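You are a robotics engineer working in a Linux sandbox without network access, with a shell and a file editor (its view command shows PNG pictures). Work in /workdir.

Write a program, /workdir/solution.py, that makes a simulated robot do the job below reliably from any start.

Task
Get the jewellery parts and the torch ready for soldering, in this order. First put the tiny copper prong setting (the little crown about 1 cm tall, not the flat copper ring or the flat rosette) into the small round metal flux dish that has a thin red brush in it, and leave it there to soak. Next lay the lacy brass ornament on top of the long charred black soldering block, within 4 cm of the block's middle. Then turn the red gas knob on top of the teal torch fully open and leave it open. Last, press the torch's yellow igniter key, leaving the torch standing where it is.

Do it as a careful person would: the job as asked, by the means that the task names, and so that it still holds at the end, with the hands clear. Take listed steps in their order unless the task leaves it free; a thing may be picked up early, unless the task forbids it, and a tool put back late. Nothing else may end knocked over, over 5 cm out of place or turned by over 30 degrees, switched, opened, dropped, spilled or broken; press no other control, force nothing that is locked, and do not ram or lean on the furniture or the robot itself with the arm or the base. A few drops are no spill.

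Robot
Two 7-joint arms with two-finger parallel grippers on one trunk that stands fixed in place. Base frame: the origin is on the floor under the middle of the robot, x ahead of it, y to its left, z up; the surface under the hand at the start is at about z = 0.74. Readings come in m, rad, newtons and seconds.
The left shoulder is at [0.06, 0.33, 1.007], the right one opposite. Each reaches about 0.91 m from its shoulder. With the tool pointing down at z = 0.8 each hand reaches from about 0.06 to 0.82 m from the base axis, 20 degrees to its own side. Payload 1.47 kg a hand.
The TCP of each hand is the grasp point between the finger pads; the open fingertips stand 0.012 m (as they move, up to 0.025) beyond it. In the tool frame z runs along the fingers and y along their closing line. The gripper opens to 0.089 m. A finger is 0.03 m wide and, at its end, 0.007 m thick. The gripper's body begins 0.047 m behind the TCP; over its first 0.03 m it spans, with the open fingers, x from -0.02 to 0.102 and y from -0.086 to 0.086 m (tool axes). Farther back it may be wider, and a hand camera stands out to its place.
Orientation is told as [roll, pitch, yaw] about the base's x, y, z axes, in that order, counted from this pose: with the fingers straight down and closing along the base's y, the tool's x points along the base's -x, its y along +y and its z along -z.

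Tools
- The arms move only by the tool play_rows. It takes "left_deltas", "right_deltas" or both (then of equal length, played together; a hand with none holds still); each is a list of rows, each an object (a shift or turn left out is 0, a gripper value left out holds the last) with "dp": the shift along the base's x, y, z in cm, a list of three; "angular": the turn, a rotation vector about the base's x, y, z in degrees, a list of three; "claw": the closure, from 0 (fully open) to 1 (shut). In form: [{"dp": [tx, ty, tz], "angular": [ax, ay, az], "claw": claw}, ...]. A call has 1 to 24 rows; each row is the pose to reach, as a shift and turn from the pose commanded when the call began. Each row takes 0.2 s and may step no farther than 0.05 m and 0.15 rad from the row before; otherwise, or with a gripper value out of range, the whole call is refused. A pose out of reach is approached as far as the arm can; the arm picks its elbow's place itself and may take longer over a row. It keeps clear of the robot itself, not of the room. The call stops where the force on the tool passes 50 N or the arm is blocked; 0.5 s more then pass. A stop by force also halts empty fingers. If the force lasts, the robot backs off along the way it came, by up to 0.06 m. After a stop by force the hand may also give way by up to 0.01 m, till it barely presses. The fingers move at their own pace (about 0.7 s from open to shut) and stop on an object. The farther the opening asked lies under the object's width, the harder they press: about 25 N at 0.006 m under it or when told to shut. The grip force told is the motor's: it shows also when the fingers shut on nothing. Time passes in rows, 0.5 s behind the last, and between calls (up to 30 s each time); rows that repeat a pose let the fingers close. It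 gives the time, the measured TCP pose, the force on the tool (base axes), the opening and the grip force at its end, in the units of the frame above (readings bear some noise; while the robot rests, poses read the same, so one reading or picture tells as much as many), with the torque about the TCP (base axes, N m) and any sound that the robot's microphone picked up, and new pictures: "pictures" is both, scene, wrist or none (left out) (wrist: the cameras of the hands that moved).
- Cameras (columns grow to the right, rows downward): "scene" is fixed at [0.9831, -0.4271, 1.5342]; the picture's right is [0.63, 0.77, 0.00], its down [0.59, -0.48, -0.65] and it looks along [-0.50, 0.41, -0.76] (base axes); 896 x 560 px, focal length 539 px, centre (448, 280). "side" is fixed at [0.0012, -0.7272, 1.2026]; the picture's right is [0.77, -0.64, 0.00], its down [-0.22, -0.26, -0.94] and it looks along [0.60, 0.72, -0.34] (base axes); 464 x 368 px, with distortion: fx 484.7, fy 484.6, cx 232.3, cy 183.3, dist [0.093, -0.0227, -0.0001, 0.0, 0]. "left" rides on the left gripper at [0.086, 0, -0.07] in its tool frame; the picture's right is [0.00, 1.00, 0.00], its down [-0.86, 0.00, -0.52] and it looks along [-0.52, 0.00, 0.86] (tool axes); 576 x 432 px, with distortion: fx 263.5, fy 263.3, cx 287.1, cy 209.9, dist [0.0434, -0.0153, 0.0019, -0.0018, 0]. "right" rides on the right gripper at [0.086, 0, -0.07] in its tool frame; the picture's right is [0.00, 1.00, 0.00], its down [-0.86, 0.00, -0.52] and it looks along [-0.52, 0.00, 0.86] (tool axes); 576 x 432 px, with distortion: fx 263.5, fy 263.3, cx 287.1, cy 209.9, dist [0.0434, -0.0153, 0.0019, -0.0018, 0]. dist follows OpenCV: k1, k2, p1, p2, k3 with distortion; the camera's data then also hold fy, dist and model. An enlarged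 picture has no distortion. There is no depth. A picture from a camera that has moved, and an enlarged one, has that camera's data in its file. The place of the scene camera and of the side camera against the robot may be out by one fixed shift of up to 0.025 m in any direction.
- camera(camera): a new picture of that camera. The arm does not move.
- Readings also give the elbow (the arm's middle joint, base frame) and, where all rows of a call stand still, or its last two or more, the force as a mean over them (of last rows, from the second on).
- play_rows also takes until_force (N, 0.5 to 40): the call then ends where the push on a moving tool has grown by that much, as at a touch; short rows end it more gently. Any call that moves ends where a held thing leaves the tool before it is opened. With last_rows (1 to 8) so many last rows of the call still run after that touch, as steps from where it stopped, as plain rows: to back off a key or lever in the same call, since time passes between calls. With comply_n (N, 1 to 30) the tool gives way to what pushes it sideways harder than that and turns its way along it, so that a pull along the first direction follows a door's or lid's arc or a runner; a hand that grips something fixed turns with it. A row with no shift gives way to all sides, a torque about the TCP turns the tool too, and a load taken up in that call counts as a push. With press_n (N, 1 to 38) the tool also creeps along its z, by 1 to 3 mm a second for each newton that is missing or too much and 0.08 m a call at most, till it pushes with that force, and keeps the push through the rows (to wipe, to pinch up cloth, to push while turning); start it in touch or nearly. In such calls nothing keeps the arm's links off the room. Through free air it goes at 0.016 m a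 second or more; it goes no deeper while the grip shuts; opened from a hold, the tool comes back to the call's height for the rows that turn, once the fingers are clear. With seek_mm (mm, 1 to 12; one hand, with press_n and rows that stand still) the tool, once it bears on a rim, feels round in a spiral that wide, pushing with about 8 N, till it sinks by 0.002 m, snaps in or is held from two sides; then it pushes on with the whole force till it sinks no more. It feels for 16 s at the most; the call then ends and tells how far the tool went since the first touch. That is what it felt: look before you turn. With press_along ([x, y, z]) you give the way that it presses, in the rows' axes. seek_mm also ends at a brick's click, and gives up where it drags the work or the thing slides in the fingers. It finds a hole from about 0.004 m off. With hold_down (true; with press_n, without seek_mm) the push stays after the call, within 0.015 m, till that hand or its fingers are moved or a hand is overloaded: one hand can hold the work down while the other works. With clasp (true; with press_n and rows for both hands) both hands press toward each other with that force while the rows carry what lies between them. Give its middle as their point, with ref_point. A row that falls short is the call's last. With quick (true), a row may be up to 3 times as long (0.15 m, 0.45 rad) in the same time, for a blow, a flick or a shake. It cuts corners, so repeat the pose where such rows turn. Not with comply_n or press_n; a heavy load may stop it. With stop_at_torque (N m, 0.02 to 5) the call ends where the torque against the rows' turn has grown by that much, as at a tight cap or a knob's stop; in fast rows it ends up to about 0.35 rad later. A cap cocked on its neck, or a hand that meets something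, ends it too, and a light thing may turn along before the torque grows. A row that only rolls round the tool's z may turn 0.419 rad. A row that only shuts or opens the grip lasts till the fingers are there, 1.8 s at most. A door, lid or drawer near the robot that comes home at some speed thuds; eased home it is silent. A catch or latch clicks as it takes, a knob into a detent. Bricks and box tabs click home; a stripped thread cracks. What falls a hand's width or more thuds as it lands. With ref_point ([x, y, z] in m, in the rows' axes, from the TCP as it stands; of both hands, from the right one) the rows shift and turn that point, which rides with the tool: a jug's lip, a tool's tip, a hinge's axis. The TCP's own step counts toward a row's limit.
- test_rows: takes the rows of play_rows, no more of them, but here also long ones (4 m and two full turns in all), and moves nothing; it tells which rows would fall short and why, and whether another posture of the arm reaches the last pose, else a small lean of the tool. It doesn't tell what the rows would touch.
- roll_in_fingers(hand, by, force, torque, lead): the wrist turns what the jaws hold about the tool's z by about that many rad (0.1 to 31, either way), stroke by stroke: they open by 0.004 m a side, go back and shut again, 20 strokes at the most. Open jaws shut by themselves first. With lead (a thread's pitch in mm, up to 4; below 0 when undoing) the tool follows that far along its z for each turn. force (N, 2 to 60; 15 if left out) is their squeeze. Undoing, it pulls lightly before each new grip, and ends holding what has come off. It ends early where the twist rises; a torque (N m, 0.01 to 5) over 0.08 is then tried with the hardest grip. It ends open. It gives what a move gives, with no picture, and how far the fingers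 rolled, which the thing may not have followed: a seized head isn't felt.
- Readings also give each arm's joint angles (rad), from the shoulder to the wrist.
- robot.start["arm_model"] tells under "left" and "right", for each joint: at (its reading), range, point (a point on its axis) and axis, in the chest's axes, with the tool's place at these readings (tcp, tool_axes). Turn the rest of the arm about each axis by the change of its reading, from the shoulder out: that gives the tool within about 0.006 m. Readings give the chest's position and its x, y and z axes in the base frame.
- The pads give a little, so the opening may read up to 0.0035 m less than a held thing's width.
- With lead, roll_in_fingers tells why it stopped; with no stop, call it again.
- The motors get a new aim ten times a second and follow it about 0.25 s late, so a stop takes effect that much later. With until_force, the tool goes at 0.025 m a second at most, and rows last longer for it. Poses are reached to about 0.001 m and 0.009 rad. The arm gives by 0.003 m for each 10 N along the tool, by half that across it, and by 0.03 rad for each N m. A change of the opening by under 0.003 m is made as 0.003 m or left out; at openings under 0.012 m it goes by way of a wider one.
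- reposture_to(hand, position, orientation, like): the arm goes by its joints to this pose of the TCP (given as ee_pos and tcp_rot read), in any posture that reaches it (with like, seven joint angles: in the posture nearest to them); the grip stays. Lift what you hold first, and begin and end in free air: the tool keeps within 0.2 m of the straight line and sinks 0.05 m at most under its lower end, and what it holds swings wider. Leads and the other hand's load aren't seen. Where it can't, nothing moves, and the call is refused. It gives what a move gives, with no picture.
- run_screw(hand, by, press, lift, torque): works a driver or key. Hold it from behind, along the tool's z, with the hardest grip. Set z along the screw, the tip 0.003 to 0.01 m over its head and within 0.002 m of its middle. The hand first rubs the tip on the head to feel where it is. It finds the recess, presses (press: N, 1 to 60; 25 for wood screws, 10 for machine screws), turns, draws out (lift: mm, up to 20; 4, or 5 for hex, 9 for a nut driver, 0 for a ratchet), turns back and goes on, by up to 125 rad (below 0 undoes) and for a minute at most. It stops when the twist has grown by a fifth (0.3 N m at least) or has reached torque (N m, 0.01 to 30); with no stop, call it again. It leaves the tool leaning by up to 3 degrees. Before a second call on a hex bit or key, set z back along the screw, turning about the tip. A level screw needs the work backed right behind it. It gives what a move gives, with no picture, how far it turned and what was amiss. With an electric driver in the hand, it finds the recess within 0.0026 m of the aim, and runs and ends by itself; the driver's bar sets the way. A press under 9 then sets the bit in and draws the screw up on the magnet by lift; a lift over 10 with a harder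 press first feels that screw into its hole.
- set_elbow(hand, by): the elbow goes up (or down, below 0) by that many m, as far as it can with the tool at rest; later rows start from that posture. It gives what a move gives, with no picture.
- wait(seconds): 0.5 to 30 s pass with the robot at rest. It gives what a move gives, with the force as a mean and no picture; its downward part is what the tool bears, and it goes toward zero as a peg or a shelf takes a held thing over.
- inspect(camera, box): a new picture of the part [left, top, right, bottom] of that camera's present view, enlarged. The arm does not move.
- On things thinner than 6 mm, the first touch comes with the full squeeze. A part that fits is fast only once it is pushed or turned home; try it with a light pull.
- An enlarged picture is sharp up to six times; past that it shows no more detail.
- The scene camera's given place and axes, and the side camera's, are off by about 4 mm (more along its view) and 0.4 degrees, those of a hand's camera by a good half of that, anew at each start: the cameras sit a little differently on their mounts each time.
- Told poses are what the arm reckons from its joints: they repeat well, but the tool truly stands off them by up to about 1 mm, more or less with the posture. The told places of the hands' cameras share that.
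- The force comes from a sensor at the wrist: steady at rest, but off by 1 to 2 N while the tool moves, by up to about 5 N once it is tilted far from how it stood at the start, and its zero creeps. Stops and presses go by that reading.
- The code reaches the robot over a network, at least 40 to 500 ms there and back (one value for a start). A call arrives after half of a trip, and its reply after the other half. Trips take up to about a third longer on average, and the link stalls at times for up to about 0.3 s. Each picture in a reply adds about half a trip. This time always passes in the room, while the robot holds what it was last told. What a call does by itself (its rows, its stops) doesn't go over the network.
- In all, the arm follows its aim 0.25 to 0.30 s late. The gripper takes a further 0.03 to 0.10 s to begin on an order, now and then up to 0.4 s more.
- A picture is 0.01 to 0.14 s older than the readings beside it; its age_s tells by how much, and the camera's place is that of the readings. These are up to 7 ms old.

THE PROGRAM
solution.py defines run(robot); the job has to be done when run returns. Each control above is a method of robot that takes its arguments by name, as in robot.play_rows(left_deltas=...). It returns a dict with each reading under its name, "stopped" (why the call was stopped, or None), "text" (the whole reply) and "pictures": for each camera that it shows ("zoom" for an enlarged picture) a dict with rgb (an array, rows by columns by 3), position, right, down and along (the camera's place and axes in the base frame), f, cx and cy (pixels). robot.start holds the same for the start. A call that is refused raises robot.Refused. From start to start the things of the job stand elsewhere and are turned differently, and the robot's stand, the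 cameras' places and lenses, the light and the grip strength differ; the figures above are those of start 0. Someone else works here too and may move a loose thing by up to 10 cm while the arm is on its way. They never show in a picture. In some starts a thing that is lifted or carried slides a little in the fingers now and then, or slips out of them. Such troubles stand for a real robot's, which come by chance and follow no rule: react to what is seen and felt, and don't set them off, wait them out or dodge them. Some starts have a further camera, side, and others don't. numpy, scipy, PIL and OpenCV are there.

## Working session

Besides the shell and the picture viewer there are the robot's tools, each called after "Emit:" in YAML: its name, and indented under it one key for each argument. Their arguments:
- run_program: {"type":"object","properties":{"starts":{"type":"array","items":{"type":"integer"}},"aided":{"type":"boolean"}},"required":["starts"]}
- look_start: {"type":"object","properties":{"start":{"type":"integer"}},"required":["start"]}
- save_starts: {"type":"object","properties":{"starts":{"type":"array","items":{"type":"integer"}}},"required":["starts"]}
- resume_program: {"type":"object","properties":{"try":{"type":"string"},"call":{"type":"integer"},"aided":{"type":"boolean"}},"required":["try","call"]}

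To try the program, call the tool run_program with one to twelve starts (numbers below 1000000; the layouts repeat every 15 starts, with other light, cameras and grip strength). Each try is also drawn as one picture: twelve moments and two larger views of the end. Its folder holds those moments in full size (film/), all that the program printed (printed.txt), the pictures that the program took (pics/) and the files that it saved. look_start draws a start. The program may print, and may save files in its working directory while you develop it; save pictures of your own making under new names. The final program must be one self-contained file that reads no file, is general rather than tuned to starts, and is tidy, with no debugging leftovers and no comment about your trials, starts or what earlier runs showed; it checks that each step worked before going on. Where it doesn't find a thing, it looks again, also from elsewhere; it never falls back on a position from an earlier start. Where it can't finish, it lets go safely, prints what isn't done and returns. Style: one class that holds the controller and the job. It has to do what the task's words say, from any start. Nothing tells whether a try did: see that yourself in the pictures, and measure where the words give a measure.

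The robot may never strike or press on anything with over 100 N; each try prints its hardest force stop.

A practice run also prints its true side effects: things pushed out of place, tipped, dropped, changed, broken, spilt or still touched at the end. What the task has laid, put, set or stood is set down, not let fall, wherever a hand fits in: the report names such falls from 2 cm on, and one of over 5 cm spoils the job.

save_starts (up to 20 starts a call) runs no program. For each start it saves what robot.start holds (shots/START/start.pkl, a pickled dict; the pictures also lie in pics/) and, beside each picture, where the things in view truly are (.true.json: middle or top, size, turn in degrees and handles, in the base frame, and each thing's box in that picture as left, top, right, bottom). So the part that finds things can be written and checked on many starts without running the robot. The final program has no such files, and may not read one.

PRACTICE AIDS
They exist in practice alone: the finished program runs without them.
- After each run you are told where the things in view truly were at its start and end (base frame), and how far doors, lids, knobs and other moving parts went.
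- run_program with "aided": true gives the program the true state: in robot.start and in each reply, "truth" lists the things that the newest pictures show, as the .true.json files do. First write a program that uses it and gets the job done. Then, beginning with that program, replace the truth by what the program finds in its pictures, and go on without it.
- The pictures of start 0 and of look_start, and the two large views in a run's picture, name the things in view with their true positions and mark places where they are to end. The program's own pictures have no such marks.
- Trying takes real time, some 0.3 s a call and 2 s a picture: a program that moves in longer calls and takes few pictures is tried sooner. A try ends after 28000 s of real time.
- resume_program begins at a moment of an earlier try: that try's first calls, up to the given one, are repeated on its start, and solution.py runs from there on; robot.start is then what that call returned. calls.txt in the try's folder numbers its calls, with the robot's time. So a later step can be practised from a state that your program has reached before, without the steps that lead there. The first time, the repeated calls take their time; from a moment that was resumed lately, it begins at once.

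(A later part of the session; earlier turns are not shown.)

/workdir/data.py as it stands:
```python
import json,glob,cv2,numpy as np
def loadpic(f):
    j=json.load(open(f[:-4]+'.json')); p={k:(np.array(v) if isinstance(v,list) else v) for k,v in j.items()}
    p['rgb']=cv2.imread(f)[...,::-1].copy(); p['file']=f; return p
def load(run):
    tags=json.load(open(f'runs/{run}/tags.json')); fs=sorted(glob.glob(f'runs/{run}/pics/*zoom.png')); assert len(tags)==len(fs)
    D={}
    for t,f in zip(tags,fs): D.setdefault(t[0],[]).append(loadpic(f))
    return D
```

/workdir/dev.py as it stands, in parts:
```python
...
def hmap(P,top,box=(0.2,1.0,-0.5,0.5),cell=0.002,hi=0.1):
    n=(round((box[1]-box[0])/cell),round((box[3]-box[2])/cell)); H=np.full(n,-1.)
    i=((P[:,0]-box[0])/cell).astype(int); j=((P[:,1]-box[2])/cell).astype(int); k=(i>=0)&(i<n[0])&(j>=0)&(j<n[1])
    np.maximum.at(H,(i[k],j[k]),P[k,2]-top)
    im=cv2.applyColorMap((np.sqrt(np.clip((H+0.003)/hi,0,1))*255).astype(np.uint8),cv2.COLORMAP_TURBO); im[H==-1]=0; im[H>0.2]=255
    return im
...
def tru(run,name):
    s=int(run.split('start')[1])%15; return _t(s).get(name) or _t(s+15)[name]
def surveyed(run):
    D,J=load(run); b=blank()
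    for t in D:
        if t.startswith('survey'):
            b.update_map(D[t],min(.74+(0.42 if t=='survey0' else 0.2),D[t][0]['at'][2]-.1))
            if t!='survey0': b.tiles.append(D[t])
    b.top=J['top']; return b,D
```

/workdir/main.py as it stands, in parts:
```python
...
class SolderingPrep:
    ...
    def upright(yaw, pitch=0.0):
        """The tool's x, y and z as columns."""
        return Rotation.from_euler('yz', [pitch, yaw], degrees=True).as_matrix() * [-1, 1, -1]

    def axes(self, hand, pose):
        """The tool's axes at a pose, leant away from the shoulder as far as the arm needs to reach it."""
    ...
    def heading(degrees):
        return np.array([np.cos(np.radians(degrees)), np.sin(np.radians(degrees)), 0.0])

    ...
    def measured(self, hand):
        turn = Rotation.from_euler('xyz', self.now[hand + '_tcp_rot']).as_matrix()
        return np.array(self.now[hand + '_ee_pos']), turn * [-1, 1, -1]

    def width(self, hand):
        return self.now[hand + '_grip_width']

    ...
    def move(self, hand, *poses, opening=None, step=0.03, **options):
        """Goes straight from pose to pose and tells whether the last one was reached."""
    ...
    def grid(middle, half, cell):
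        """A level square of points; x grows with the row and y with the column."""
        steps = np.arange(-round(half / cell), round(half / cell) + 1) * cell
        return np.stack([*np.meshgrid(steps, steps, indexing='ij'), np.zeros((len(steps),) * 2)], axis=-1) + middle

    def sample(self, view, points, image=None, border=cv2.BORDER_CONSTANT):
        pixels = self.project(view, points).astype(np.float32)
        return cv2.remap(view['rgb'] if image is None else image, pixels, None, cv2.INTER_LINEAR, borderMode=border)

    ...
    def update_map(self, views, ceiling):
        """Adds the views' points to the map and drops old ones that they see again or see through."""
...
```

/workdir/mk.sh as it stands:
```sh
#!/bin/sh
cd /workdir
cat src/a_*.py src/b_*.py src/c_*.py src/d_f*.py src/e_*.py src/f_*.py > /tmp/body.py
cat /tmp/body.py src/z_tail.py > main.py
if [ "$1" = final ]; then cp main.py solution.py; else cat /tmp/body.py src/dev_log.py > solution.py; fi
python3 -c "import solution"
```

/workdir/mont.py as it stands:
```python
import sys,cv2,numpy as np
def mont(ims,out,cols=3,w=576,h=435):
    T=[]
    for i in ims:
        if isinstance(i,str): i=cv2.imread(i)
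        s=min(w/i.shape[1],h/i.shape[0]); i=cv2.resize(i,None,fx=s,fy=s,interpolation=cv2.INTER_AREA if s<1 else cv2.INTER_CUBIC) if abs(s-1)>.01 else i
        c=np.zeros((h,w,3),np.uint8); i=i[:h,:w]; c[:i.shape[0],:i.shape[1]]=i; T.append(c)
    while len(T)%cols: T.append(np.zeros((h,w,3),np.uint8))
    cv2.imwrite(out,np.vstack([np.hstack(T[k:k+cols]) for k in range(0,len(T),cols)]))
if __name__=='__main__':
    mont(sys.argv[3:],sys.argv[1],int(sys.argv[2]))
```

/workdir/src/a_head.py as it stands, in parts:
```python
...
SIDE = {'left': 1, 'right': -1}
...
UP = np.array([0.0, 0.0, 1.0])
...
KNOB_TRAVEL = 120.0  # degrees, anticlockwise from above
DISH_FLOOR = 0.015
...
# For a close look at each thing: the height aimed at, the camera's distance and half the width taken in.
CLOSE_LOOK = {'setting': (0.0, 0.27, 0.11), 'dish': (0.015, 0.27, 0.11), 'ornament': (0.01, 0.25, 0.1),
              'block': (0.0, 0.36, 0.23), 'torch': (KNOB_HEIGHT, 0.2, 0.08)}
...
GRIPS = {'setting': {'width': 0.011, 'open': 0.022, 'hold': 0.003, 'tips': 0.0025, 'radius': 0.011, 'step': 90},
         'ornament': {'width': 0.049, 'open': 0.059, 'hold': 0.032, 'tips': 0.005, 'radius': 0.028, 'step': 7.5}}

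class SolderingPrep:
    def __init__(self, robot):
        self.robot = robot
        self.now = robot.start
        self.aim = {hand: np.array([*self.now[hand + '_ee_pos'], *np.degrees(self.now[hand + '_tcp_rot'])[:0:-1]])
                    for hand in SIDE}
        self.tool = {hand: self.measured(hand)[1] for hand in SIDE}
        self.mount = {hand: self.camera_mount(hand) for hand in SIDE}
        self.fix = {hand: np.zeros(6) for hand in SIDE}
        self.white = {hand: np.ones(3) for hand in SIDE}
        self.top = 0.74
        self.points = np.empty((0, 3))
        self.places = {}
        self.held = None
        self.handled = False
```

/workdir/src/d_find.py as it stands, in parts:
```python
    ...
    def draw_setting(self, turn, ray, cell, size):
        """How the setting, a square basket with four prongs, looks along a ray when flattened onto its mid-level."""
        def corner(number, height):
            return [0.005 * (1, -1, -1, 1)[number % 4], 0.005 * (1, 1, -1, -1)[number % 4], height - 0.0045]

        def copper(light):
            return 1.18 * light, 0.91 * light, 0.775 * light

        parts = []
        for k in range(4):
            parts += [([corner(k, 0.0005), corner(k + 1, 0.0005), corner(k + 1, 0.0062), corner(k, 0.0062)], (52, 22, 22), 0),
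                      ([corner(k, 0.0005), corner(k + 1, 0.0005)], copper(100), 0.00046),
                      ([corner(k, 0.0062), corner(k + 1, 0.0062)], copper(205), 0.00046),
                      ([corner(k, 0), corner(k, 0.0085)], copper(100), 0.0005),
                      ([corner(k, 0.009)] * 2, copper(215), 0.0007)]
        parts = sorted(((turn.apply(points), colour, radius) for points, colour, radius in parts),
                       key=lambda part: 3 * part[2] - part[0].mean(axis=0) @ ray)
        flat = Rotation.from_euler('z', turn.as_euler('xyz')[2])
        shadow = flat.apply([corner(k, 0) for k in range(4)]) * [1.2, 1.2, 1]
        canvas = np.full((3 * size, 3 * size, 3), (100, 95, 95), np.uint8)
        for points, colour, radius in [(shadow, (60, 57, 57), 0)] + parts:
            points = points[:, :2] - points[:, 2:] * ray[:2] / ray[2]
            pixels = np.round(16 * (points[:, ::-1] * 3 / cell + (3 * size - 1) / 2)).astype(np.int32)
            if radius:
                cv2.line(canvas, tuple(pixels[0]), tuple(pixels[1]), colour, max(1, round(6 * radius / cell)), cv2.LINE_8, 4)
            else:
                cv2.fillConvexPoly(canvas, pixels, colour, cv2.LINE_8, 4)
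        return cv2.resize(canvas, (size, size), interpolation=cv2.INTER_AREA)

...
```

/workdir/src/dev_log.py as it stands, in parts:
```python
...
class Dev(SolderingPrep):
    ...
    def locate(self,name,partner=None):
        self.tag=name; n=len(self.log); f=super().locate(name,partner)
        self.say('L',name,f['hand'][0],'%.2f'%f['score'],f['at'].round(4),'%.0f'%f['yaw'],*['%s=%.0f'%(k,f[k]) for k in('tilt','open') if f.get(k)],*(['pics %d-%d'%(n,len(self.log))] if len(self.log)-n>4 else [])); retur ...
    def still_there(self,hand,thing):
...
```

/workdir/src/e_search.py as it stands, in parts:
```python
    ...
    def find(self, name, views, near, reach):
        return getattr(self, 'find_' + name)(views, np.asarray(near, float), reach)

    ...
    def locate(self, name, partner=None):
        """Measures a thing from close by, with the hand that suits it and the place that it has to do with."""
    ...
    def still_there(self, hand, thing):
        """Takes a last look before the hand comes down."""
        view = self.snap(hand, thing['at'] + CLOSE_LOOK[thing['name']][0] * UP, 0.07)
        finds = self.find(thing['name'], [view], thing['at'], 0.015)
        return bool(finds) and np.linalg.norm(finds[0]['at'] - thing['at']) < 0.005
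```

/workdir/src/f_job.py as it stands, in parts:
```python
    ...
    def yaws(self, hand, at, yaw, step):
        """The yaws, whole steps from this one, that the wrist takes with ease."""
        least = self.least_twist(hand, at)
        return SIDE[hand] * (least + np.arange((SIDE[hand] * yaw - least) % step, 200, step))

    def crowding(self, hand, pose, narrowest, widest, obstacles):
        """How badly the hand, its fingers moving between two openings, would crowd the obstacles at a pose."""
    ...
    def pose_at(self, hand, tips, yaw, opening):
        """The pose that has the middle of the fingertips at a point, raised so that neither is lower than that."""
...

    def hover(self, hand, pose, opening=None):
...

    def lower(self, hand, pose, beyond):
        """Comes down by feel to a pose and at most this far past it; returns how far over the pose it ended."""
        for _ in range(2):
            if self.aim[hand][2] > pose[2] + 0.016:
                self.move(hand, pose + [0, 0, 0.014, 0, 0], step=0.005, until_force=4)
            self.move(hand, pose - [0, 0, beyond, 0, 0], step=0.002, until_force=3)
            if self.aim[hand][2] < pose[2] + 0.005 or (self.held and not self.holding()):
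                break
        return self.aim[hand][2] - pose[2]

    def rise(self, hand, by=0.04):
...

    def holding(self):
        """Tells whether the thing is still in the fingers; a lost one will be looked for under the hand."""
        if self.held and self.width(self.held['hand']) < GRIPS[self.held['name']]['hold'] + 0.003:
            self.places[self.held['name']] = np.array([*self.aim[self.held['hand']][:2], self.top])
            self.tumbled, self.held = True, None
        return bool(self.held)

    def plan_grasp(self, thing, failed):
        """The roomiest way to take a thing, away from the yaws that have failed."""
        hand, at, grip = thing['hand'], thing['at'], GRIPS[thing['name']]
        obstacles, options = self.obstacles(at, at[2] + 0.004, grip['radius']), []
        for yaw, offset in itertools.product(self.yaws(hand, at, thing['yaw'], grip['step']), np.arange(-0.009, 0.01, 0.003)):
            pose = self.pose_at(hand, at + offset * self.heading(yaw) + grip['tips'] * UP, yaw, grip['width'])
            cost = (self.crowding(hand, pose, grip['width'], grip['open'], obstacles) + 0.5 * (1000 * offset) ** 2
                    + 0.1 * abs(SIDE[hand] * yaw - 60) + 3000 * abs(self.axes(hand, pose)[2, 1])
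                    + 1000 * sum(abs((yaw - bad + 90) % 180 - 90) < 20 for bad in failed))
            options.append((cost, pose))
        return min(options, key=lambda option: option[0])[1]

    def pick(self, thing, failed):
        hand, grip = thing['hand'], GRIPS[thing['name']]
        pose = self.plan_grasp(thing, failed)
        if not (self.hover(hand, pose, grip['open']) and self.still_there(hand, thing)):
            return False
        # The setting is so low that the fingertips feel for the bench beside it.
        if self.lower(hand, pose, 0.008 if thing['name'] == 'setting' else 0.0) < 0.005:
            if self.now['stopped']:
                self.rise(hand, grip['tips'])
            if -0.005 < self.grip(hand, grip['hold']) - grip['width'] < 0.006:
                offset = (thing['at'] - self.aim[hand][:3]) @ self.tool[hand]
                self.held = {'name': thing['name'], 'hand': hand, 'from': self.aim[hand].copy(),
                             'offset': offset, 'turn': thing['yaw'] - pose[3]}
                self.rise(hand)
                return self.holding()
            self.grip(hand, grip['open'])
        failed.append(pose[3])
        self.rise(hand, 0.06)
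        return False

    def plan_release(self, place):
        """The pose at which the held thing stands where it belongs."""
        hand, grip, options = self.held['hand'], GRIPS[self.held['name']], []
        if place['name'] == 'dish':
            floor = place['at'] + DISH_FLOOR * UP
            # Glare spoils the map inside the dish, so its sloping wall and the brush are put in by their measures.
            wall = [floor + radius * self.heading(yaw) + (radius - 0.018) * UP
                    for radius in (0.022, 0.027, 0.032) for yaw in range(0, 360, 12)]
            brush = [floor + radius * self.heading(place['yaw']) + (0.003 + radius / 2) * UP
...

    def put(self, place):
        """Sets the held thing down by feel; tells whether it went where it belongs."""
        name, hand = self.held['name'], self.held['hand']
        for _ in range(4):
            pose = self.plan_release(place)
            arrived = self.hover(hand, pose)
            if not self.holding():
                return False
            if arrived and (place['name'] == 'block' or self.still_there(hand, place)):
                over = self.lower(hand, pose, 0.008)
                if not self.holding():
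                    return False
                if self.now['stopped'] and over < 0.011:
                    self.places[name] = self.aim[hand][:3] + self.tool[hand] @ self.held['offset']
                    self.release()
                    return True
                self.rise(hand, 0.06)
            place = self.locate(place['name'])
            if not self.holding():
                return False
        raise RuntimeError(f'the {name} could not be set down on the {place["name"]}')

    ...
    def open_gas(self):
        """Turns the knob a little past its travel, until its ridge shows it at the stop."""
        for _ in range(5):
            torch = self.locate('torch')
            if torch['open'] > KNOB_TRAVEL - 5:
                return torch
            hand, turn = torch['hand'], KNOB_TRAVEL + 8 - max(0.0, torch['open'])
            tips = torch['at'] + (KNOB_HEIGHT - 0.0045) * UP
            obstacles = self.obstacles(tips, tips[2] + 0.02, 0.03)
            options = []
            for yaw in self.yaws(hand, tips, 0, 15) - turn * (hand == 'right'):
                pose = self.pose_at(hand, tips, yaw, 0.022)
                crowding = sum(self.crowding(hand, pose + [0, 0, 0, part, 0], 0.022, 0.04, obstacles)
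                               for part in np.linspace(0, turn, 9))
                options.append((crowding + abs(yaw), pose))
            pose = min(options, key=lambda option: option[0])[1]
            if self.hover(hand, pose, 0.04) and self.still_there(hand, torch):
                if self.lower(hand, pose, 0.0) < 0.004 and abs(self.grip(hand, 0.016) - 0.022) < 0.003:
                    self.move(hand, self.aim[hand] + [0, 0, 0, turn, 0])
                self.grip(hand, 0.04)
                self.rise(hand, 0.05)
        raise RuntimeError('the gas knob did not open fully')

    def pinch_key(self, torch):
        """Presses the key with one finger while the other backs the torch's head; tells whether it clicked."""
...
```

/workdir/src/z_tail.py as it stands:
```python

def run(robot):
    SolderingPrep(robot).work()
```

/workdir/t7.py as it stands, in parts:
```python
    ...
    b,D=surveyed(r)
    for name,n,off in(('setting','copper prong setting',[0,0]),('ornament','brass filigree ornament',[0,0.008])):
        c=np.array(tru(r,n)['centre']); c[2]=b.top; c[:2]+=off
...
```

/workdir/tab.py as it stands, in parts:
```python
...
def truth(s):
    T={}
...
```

View /workdir/v/a.png

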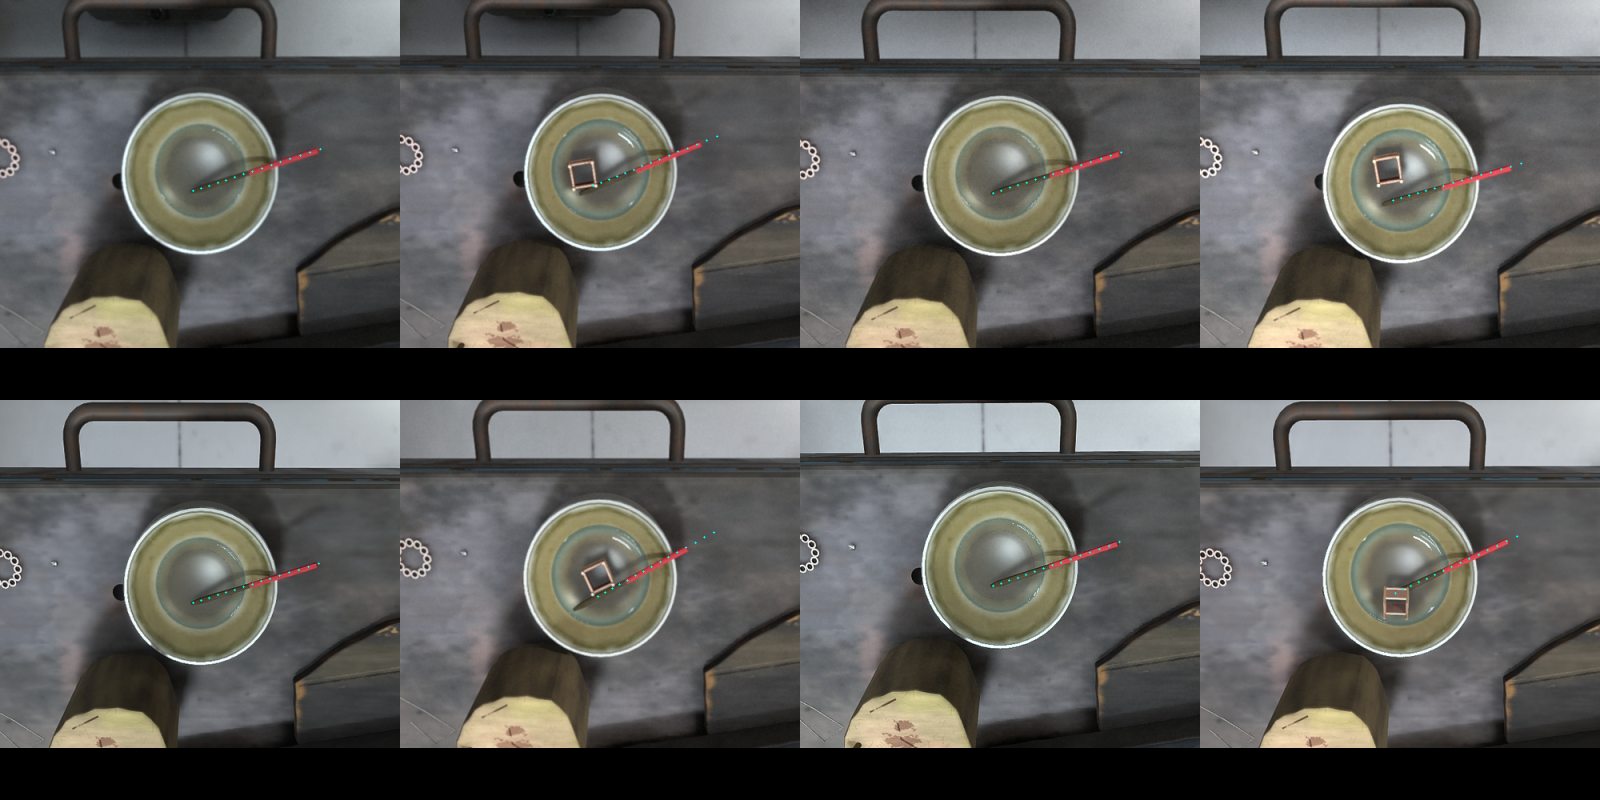

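```bash
cd /workdir && python3 - <<'E'
import re
def sub(f,a,b,n=1):
    s=open(f).read(); assert s.count(a)>=1,(f,a); open(f,'w').write(s.replace(a,b,n))
f='src/d_find.py'
sub(f,'''        for k in range(4):
            parts += [([corner(k, 0.0005), corner(k + 1, 0.0005), corner(k + 1, 0.0062), corner(k, 0.0062)], (52, 22, 22), 0),
''','''        for k in range(4):
            facing = turn.apply(self.heading(90 + 90 * k))
            wall = np.add((52, 22, 22), (facing @ ray < 0) * np.sqrt(max(0, facing[2])) * np.array([120, 105, 90]))
            parts += [([corner(k, 0.0005), corner(k + 1, 0.0005), corner(k + 1, 0.0062), corner(k, 0.0062)], wall, 0),
''')
f='src/e_search.py'
sub(f,'''        """Takes a last look before the hand comes down."""''','''        """Takes a quick look at whether a thing is still where it was measured."""''')
f='src/f_job.py'
sub(f,'''    def lower(self''','''    def approach(self, hand, pose, opening, thing):
        """Comes to just over a pose; tells whether the thing has stayed in its place meanwhile."""
        return (self.hover(hand, pose, opening) and self.still_there(hand, thing)
                and self.move(hand, pose + [0, 0, 0.035, 0, 0], step=0.005, until_force=4)
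                and self.still_there(hand, thing))

    def lower(self''')
sub(f,"self.tumbled, self.held = True, None","self.held = None")
s=open(f).read(); i=s.index('    def plan_grasp'); j=s.index('    def put(')
s=s[:i]+'''    def plan_grasp(self, thing, failed):
        """The roomiest way to take a thing, away from the yaws that have failed."""
        hand, at, grip = thing['hand'], thing['at'], GRIPS[thing['name']]
        around = self.points[np.linalg.norm(self.points[:, :2] - at[:2], axis=1) < 0.06, 2]
        ground = max(at[2], np.percentile(around, 30) if len(around) else self.top)
        obstacles, options = self.obstacles(at, ground + 0.006, grip['radius']), []
        if thing['name'] == 'ornament':
            leaves = [at + radius * self.heading(thing['yaw'] + turn) + 0.01 * UP
                      for radius in (0.028, 0.031, 0.034) for turn in range(-32, 33, 4)]
            obstacles = np.vstack([obstacles, leaves])
        for yaw in self.yaws(hand, at, thing['yaw'], grip['step']):
            for offset in np.arange(-0.009, 0.01, 0.003):
                pose = self.pose_at(hand, at + offset * self.heading(yaw) + grip['tips'] * UP, yaw, grip['width'])
                cost = (self.crowding(hand, pose, grip['width'], grip['open'], obstacles) + 2 * (1000 * offset) ** 2
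                        + 0.1 * abs(SIDE[hand] * yaw - 60) + 3000 * abs(self.axes(hand, pose)[2, 1])
                        + 1000 * sum(abs((yaw - bad + 90) % 180 - 90) < 20 for bad in failed))
                options.append((cost, pose))
        return min(options, key=lambda option: option[0])[1]

    def pick(self, thing, failed):
        """Takes a thing and lifts it; tells whether it is in the fingers, and notes a yaw that failed."""
        hand, grip, at = thing['hand'], GRIPS[thing['name']], thing['at'].copy()
        pose = self.plan_grasp(thing, failed)
        if not self.approach(hand, pose, grip['open'], thing):
            return False
        # The setting is so low that the fingertips feel for the bench beside it.
        feel = thing['name'] == 'setting'
        over = self.lower(hand, pose, 0.012 * feel)
        if over < 0.005:
            if self.now['stopped']:
                at[2] += (over + grip['tips']) * feel
                self.rise(hand, grip['tips'])
            self.handled = True
            if -0.005 < self.grip(hand, grip['hold']) - grip['width'] < 0.007:
                self.held = {'name': thing['name'], 'hand': hand, 'from': self.aim[hand].copy(),
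                             'offset': (at - self.aim[hand][:3]) @ self.tool[hand], 'turn': thing['yaw'] - pose[3]}
                self.rise(hand)
                return self.holding()
            self.grip(hand, grip['open'])
        failed.append(pose[3])
        self.rise(hand, 0.06)
        return False

    def plan_release(self, place):
        """The pose at which the held thing stands where it belongs."""
        hand, grip, options = self.held['hand'], GRIPS[self.held['name']], []
        if place['name'] == 'dish':
            floor = place['at'] + DISH_FLOOR * UP
            # Glare spoils the map inside the dish, so its sloping wall and the brush are put in by their measures.
            wall = [floor + radius * self.heading(yaw) + 1.3 * (radius - 0.022) * UP
                    for radius in (0.023, 0.026, 0.029, 0.032) for yaw in range(0, 360, 6)]
            brush = place['brush'] + 0.0015 * UP
            obstacles = np.vstack([self.obstacles(floor, floor[2] + 0.006, 0.04), wall, brush, brush, brush])
            spots = [(at, yaw, 100000 * max(0, 0.009 - np.linalg.norm((brush - at)[:, :2], axis=1).min()))
                     for at in self.grid(floor, 0.008, 0.002).reshape(-1, 3) for yaw in self.yaws(hand, floor, 0, 10)]
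        else:
            obstacles = self.obstacles(place['at'], place['at'][2] + 0.012)
            spots = [(place['at'] - 0.006 * self.heading(yaw + self.held['turn']), yaw,
                      1000 * abs(np.sin(np.radians(yaw + self.held['turn'] - place['yaw']))))
                     for yaw in self.yaws(hand, place['at'], place['yaw'] - self.held['turn'], 15)]
        for at, yaw, cost in spots:
            pose = np.array([*at - self.axes(hand, np.array([*at + 0.025 * UP, yaw, 0])) @ self.held['offset'], yaw, 0])
            cost += self.crowding(hand, pose, grip['width'], grip['width'] + 0.006, obstacles)
            options.append((cost + 0.1 * abs(yaw - self.aim[hand][3]), pose))
        return min(options, key=lambda option: option[0])[1]

    def release(self):
        hand, self.held = self.held['hand'], None
        self.rise(hand, 0.0015)
        self.grip(hand, self.width(hand) + 0.006)
        self.rise(hand, 0.05)

'''+s[j:]
open(f,'w').write(s)
sub(f,"if self.hover(hand, pose, 0.04) and self.still_there(hand, torch):","if self.approach(hand, pose, 0.04, torch):")
sub(f,'''            if torch['open'] > KNOB_TRAVEL - 5:
                return torch
''','''            if torch['open'] > KNOB_TRAVEL - 5:
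                self.torch = torch
                return
''')
sub(f,'''        for _ in range(4):
            if self.pinch_key(self.open_gas()):
                if self.locate('torch')['open'] < KNOB_TRAVEL - 8:
                    continue
                return
''','''        """Presses the key until it has clicked with the knob still at its stop."""
        for _ in range(4):
            clicked = self.pinch_key(self.torch)
            turned = self.open_gas()
            if clicked and not turned:
                return
''')
sub(f,'''        """Turns the knob a little past its travel, until its ridge shows it at the stop."""
        for _ in range(5):''','''        """Turns the knob until its ridge shows it at the stop; tells whether it had to be turned."""
        for attempt in range(6):''')
sub(f,'''                self.torch = torch
                return
''','''                self.torch = torch
                return attempt > 0
''')
sub('src/a_head.py','        self.handled = False\n','        self.handled = False\n        self.torch = None\n')
sub('src/dev_log.py',"'%.0f'%f['yaw']","'%.0f'%f.get('yaw',0)")
E
cat > t8.py <<'E'
from dev import *
ims=[]
for r,hand in (('012_start31','right'),('012_start33','left'),('012_start34','left'),('012_start36','right'),('012_start38','right'),('012_start32','right')):
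    b,D=surveyed(r); c=np.array(tru(r,'copper prong setting')['centre']); c[2]=b.top
    b.update_map(D['dish26'],0.9); d=b.find('dish',D['dish26'],D['dish26'][0]['aimed'],0.04)[0]; d['name']='dish'
    b.update_map(D['setting30'],0.9); x=b.find('setting',D['setting30'],c,0.04)[0]; x.update(name='setting',hand=hand); at=x['at']
    pose=b.plan_grasp(x,[])
    b.held=dict(name='setting',hand=hand,offset=(x['at']-pose[:3])@b.upright(pose[3]),turn=0); b.aim={hand:pose}
    t0=time.time(); p2=b.plan_release(d)
    print(r,round(x['score'],2),'yaw',pose[3],'off',(1000*b.held['offset']).round(1),'release',(1000*(p2[:3]-d['at'])).round(1),p2[3],round(time.time()-t0,1))
    T=[t for t in D if t.startswith('ornament')]
    if T:
        v=D[T[0]]; b.update_map(v,0.9); x=b.find('ornament',v,v[0]['aimed'],0.04)[0]; x.update(name='ornament',hand='right')
        pose=b.plan_grasp(x,[]); print('    orn',x['yaw'].round(),pose[3].round(),(1000*(x['at']-pose[:3])@b.axes('right',pose)).round(1))
b.handled=True
for t in ('setting57',):
    t0=time.time(); v=D[t]; print(t,b.find('setting',v,v[0]['aimed'],0.04 if t!='setting61' else 0.27),round(time.time()-t0,1))
E
python3 t8.py
```

```text
012_start31 0.76 yaw -18.0 off [ 0.   0.  27.4] release [-6.  -6.  42.4] 40.0 0.6
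    orn -100.0 -138.0 [-9.   0.  27.8]
012_start33 0.78 yaw 14.0 off [ 3.  -0.  27.4] release [-5.7 -6.1 42.4] 39.99999999999999 0.6
    orn -101.0 -138.0 [-9.   0.  27.8]
012_start34 0.77 yaw 58.0 off [-9.  -0.  27.4] release [ 3.1 -0.5 42.4] 109.99999999999999 0.6
    orn -102.0 -147.0 [-9.   0.  27.8]
012_start36 0.74 yaw -34.0 off [ 6.  -0.  27.4] release [-6.6 -5.9 42.4] -140.0 0.6
    orn -101.0 -131.0 [-9.   0.  27.8]
012_start38 0.75 yaw 4.0 off [-3.  -0.  27.4] release [-5.7 -6.1 42.4] -140.0 0.5
    orn -102.0 -139.0 [-9.  -0.  27.8]
012_start32 0.63 yaw -54.0 off [ 0.   0.  27.4] release [-6.  -6.  42.4] -140.0 0.5
setting57 [{'score': np.float32(0.6569907), 'at': array([0.39757217, 0.05846506, 0.75375   ]), 'tilt': 30, 'yaw': 88}] 11.4
```

```bash
cd /workdir && cat > t8.py <<'E'
from dev import *
ims=[]
for r in ('012_start31','012_start36','012_start38'):
    b,D=surveyed(r)
    T=[t for t in D if t.startswith('ornament')]
    v=D[T[0]]; b.update_map(v,0.9); x=b.find('ornament',v,v[0]['aimed'],0.04)[0]; x.update(name='ornament',hand='right'); at=x['at']
    pose=b.plan_grasp(x,[])
    a=b.sample(v[0],b.grid(at+[0,0,.012],.06,.0002))[:600,:600,::-1].copy()
    m=cv2.resize(hmap(b.points,at[2],(at[0]-.06,at[0]+.06,at[1]-.06,at[1]+.06),0.001,0.06),None,fx=5,fy=5,interpolation=cv2.INTER_NEAREST)
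    for im in (a,m):
      for p,col in((pose,(255,255,255)),(b.pose_at('right',at-.009*b.heading(-146),-146,.049),(0,0,255))):
        R=b.axes('right',p); op=.059
        for s in(1,-1):
            for hx,t in((.015,.0075),(.009,.014)):
                q=np.array([[hx,s*op/2,.02],[hx,s*(op/2+t),.02],[-hx,s*(op/2+t),.02],[-hx,s*op/2,.02]])@R.T+p[:3]
                cv2.polylines(im,[((q-at)[:,1::-1]*5000+300).astype(np.int32)],True,col,1)
      ims.append(im)
mont(ims[::2]+ims[1::2],'v/a.png',3,500,500)
E
python3 t8.py
```

```text
(no output)
```

View /workdir/v/a.png

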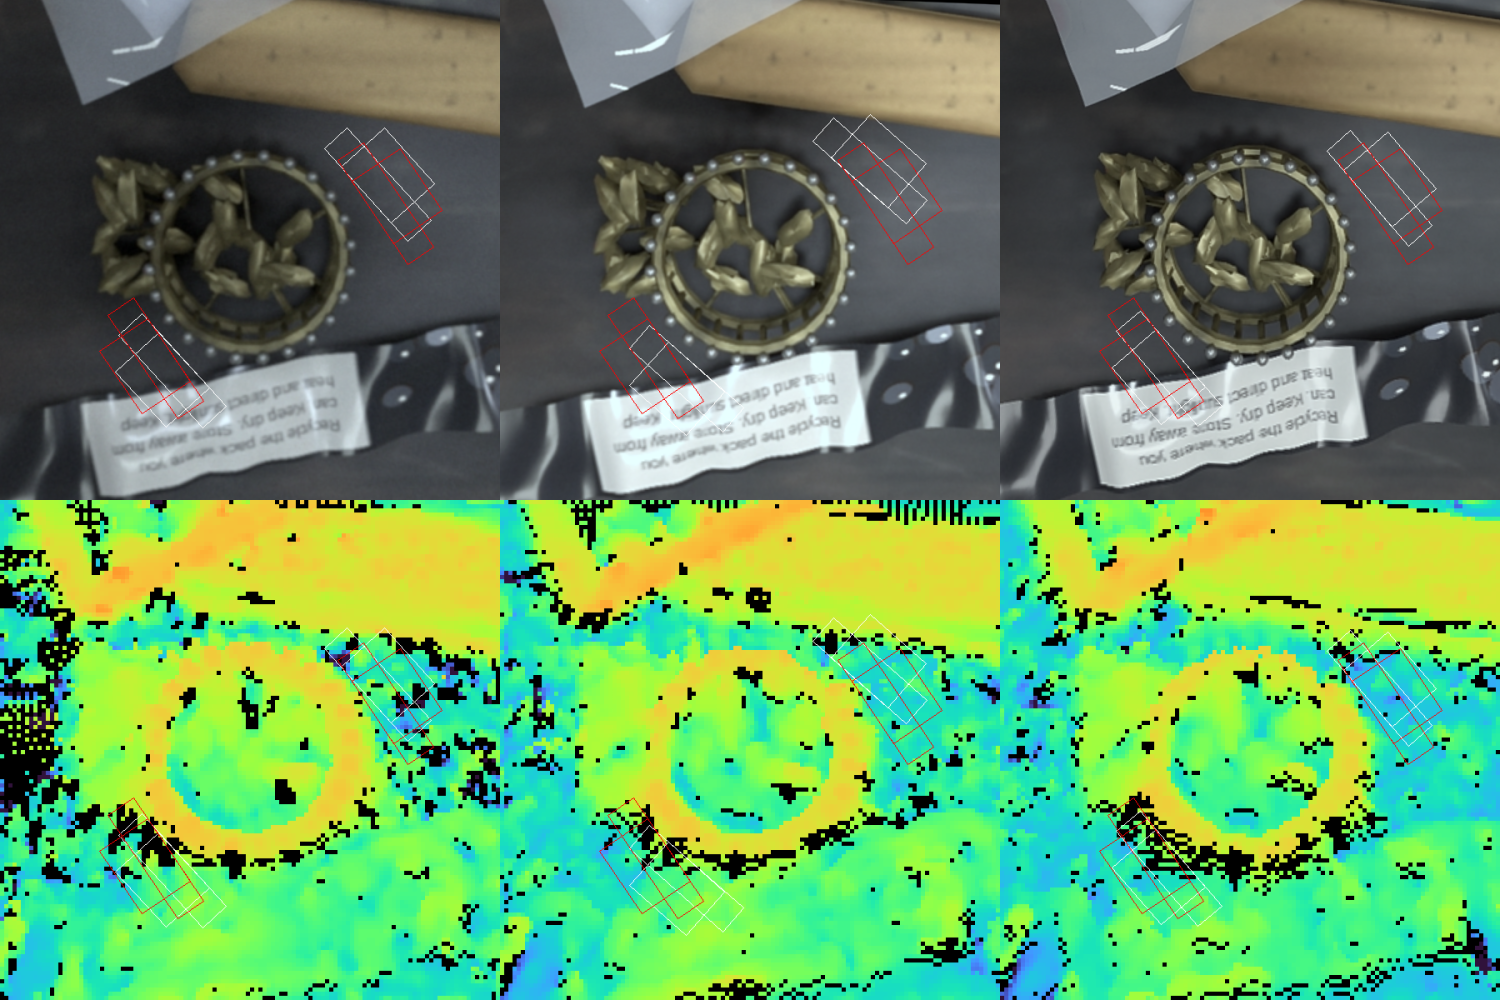

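```bash
cd /workdir && python3 - <<'E'
def sub(f,a,b,n=1):
    s=open(f).read(); assert s.count(a)>=1,(f,a); open(f,'w').write(s.replace(a,b,n))
f='src/f_job.py'
sub('src/a_head.py',"'hold': 0.032, 'tips': 0.005","'hold': 0.032, 'tips': 0.008")
sub(f,"hand, grip, at = thing['hand'], GRIPS[thing['name']], thing['at'].copy()","hand, grip = thing['hand'], GRIPS[thing['name']]")
sub(f,'''        feel = thing['name'] == 'setting'
        over = self.lower(hand, pose, 0.012 * feel)
        if over < 0.005:
            if self.now['stopped']:
                at[2] += (over + grip['tips']) * feel
                self.rise(hand, grip['tips'])
''','''        beyond, slack = (0.012, 0.009) if thing['name'] == 'setting' else (0.0, 0.005)
        if self.lower(hand, pose, beyond) < slack:
            if self.now['stopped']:
                self.rise(hand, 0.0025)
''')
sub(f,'''                self.held = {'name': thing['name'], 'hand': hand, 'from': self.aim[hand].copy(),
                             'offset': (at - self.aim[hand][:3]) @ self.tool[hand], 'turn': thing['yaw'] - pose[3]}
''','''                self.held = {'name': thing['name'], 'hand': hand, 'from': self.aim[hand].copy(),
                             'offset': (thing['at'] - self.aim[hand][:3]) @ self.tool[hand],
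                             'turn': thing['yaw'] - pose[3]}
''')
s=open(f).read(); i=s.index('    def plan_release'); j=s.index('    def release(')
s=s[:i]+'''    def spots_in_dish(self, hand, dish):
        """Places and yaws for the held setting, costed by how high the wall or the brush would keep the hand."""
        floor = dish['at'] + DISH_FLOOR * UP
        wall = [floor + radius * self.heading(yaw) + 1.3 * (radius - 0.022) * UP
                for radius in np.arange(0.023, 0.033, 0.001) for yaw in range(0, 360, 5)]
        inside = np.vstack([wall, dish['brush'] + 0.0015 * UP])
        for at, yaw in itertools.product(self.grid(floor, 0.009, 0.0015).reshape(-1, 3), self.yaws(hand, floor, 0, 10)):
            x, y, z = ((inside - at) @ self.upright(yaw)).T
            under_fingers = (np.abs(x + self.held['offset'][0]) < 0.0165) & (np.abs(np.abs(y) - 0.01) < 0.006)
            under_setting = np.maximum(np.abs(x), np.abs(y)) < 0.008
            yield at, yaw, -100000 * min(z[under_fingers].min(initial=0) + 0.0025, 2 * z[under_setting].min(initial=0))

    def spots_on_block(self, hand, block):
        """Places and yaws for the held ornament, cheapest where its leaves lie along the block."""
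        for yaw in self.yaws(hand, block['at'], block['yaw'] - self.held['turn'], 15):
            leaves = self.heading(yaw + self.held['turn'])
            yield block['at'] - 0.006 * leaves, yaw, 1000 * abs(leaves @ self.heading(block['yaw'] + 90))

    def plan_release(self, place):
        """The pose at which the held thing stands where it belongs."""
        hand, grip, options = self.held['hand'], GRIPS[self.held['name']], []
        if place['name'] == 'dish':
            spots, obstacles = self.spots_in_dish(hand, place), self.obstacles(place['at'], place['at'][2] + 0.02, 0.04)
        else:
            spots, obstacles = self.spots_on_block(hand, place), self.obstacles(place['at'], place['at'][2] + 0.012)
        for at, yaw, cost in spots:
            offset = self.axes(hand, np.array([*at + 0.025 * UP, yaw, 0])) @ self.held['offset']
            pose = np.array([*at - offset, yaw, 0])
            cost += self.crowding(hand, pose, grip['width'], grip['width'] + 0.006, obstacles)
            options.append((cost + 0.1 * abs(yaw - self.aim[hand][3]), pose))
        return min(options, key=lambda option: option[0])[1]

'''+s[j:]
open(f,'w').write(s)
E
cat > t8.py <<'E'
from dev import *
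ims=[]
for r,hand in (('012_start31','right'),('012_start33','left'),('012_start34','left'),('012_start36','right'),('012_start38','right'),('012_start32','right')):
    b,D=surveyed(r); c=np.array(tru(r,'copper prong setting')['centre']); c[2]=b.top
    b.update_map(D['dish26'],0.9); d=b.find('dish',D['dish26'],D['dish26'][0]['aimed'],0.04)[0]; d['name']='dish'
    b.update_map(D['setting30'],0.9); x=b.find('setting',D['setting30'],c,0.04)[0]; x.update(name='setting',hand=hand); at=x['at']
    pose=b.plan_grasp(x,[])
    b.held=dict(name='setting',hand=hand,offset=(x['at']-pose[:3])@b.upright(pose[3]),turn=0); b.aim={hand:pose}
    t0=time.time(); p2=b.plan_release(d)
    print(r,round(x['score'],2),'yaw',pose[3],'off',(1000*b.held['offset']).round(1),'release',(1000*(p2[:3]-d['at'])).round(1),p2[3],round(time.time()-t0,1),min(c[2] for c in b.spots_in_dish(hand,d)))
E
python3 t8.py; ./mk.sh
```

```text
012_start31 0.76 yaw -18.0 off [ 0.   0.  27.4] release [-3.  -6.  42.4] -29.999999999999993 1.3 269.99999999999824
012_start33 0.78 yaw 14.0 off [ 3.  -0.  27.4] release [-3.  -3.4 42.4] 59.99999999999999 1.3 269.9999999999981
012_start34 0.77 yaw 58.0 off [-9.  -0.  27.4] release [-0.5 -7.6 42.4] 160.0 1.3 530.0000000000028
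012_start36 0.74 yaw -34.0 off [ 6.  -0.  27.4] release [-1.9 -6.6 42.4] -19.999999999999993 1.4 457.99999999998636
012_start38 0.75 yaw 4.0 off [-3.  -0.  27.4] release [-3.  -3.4 42.4] -120.0 1.5 269.99999999999824
012_start32 0.63 yaw -54.0 off [ 0.   0.  27.4] release [-3.  -4.5 42.4] -120.00000000000001 1.4 269.99999999999824
```

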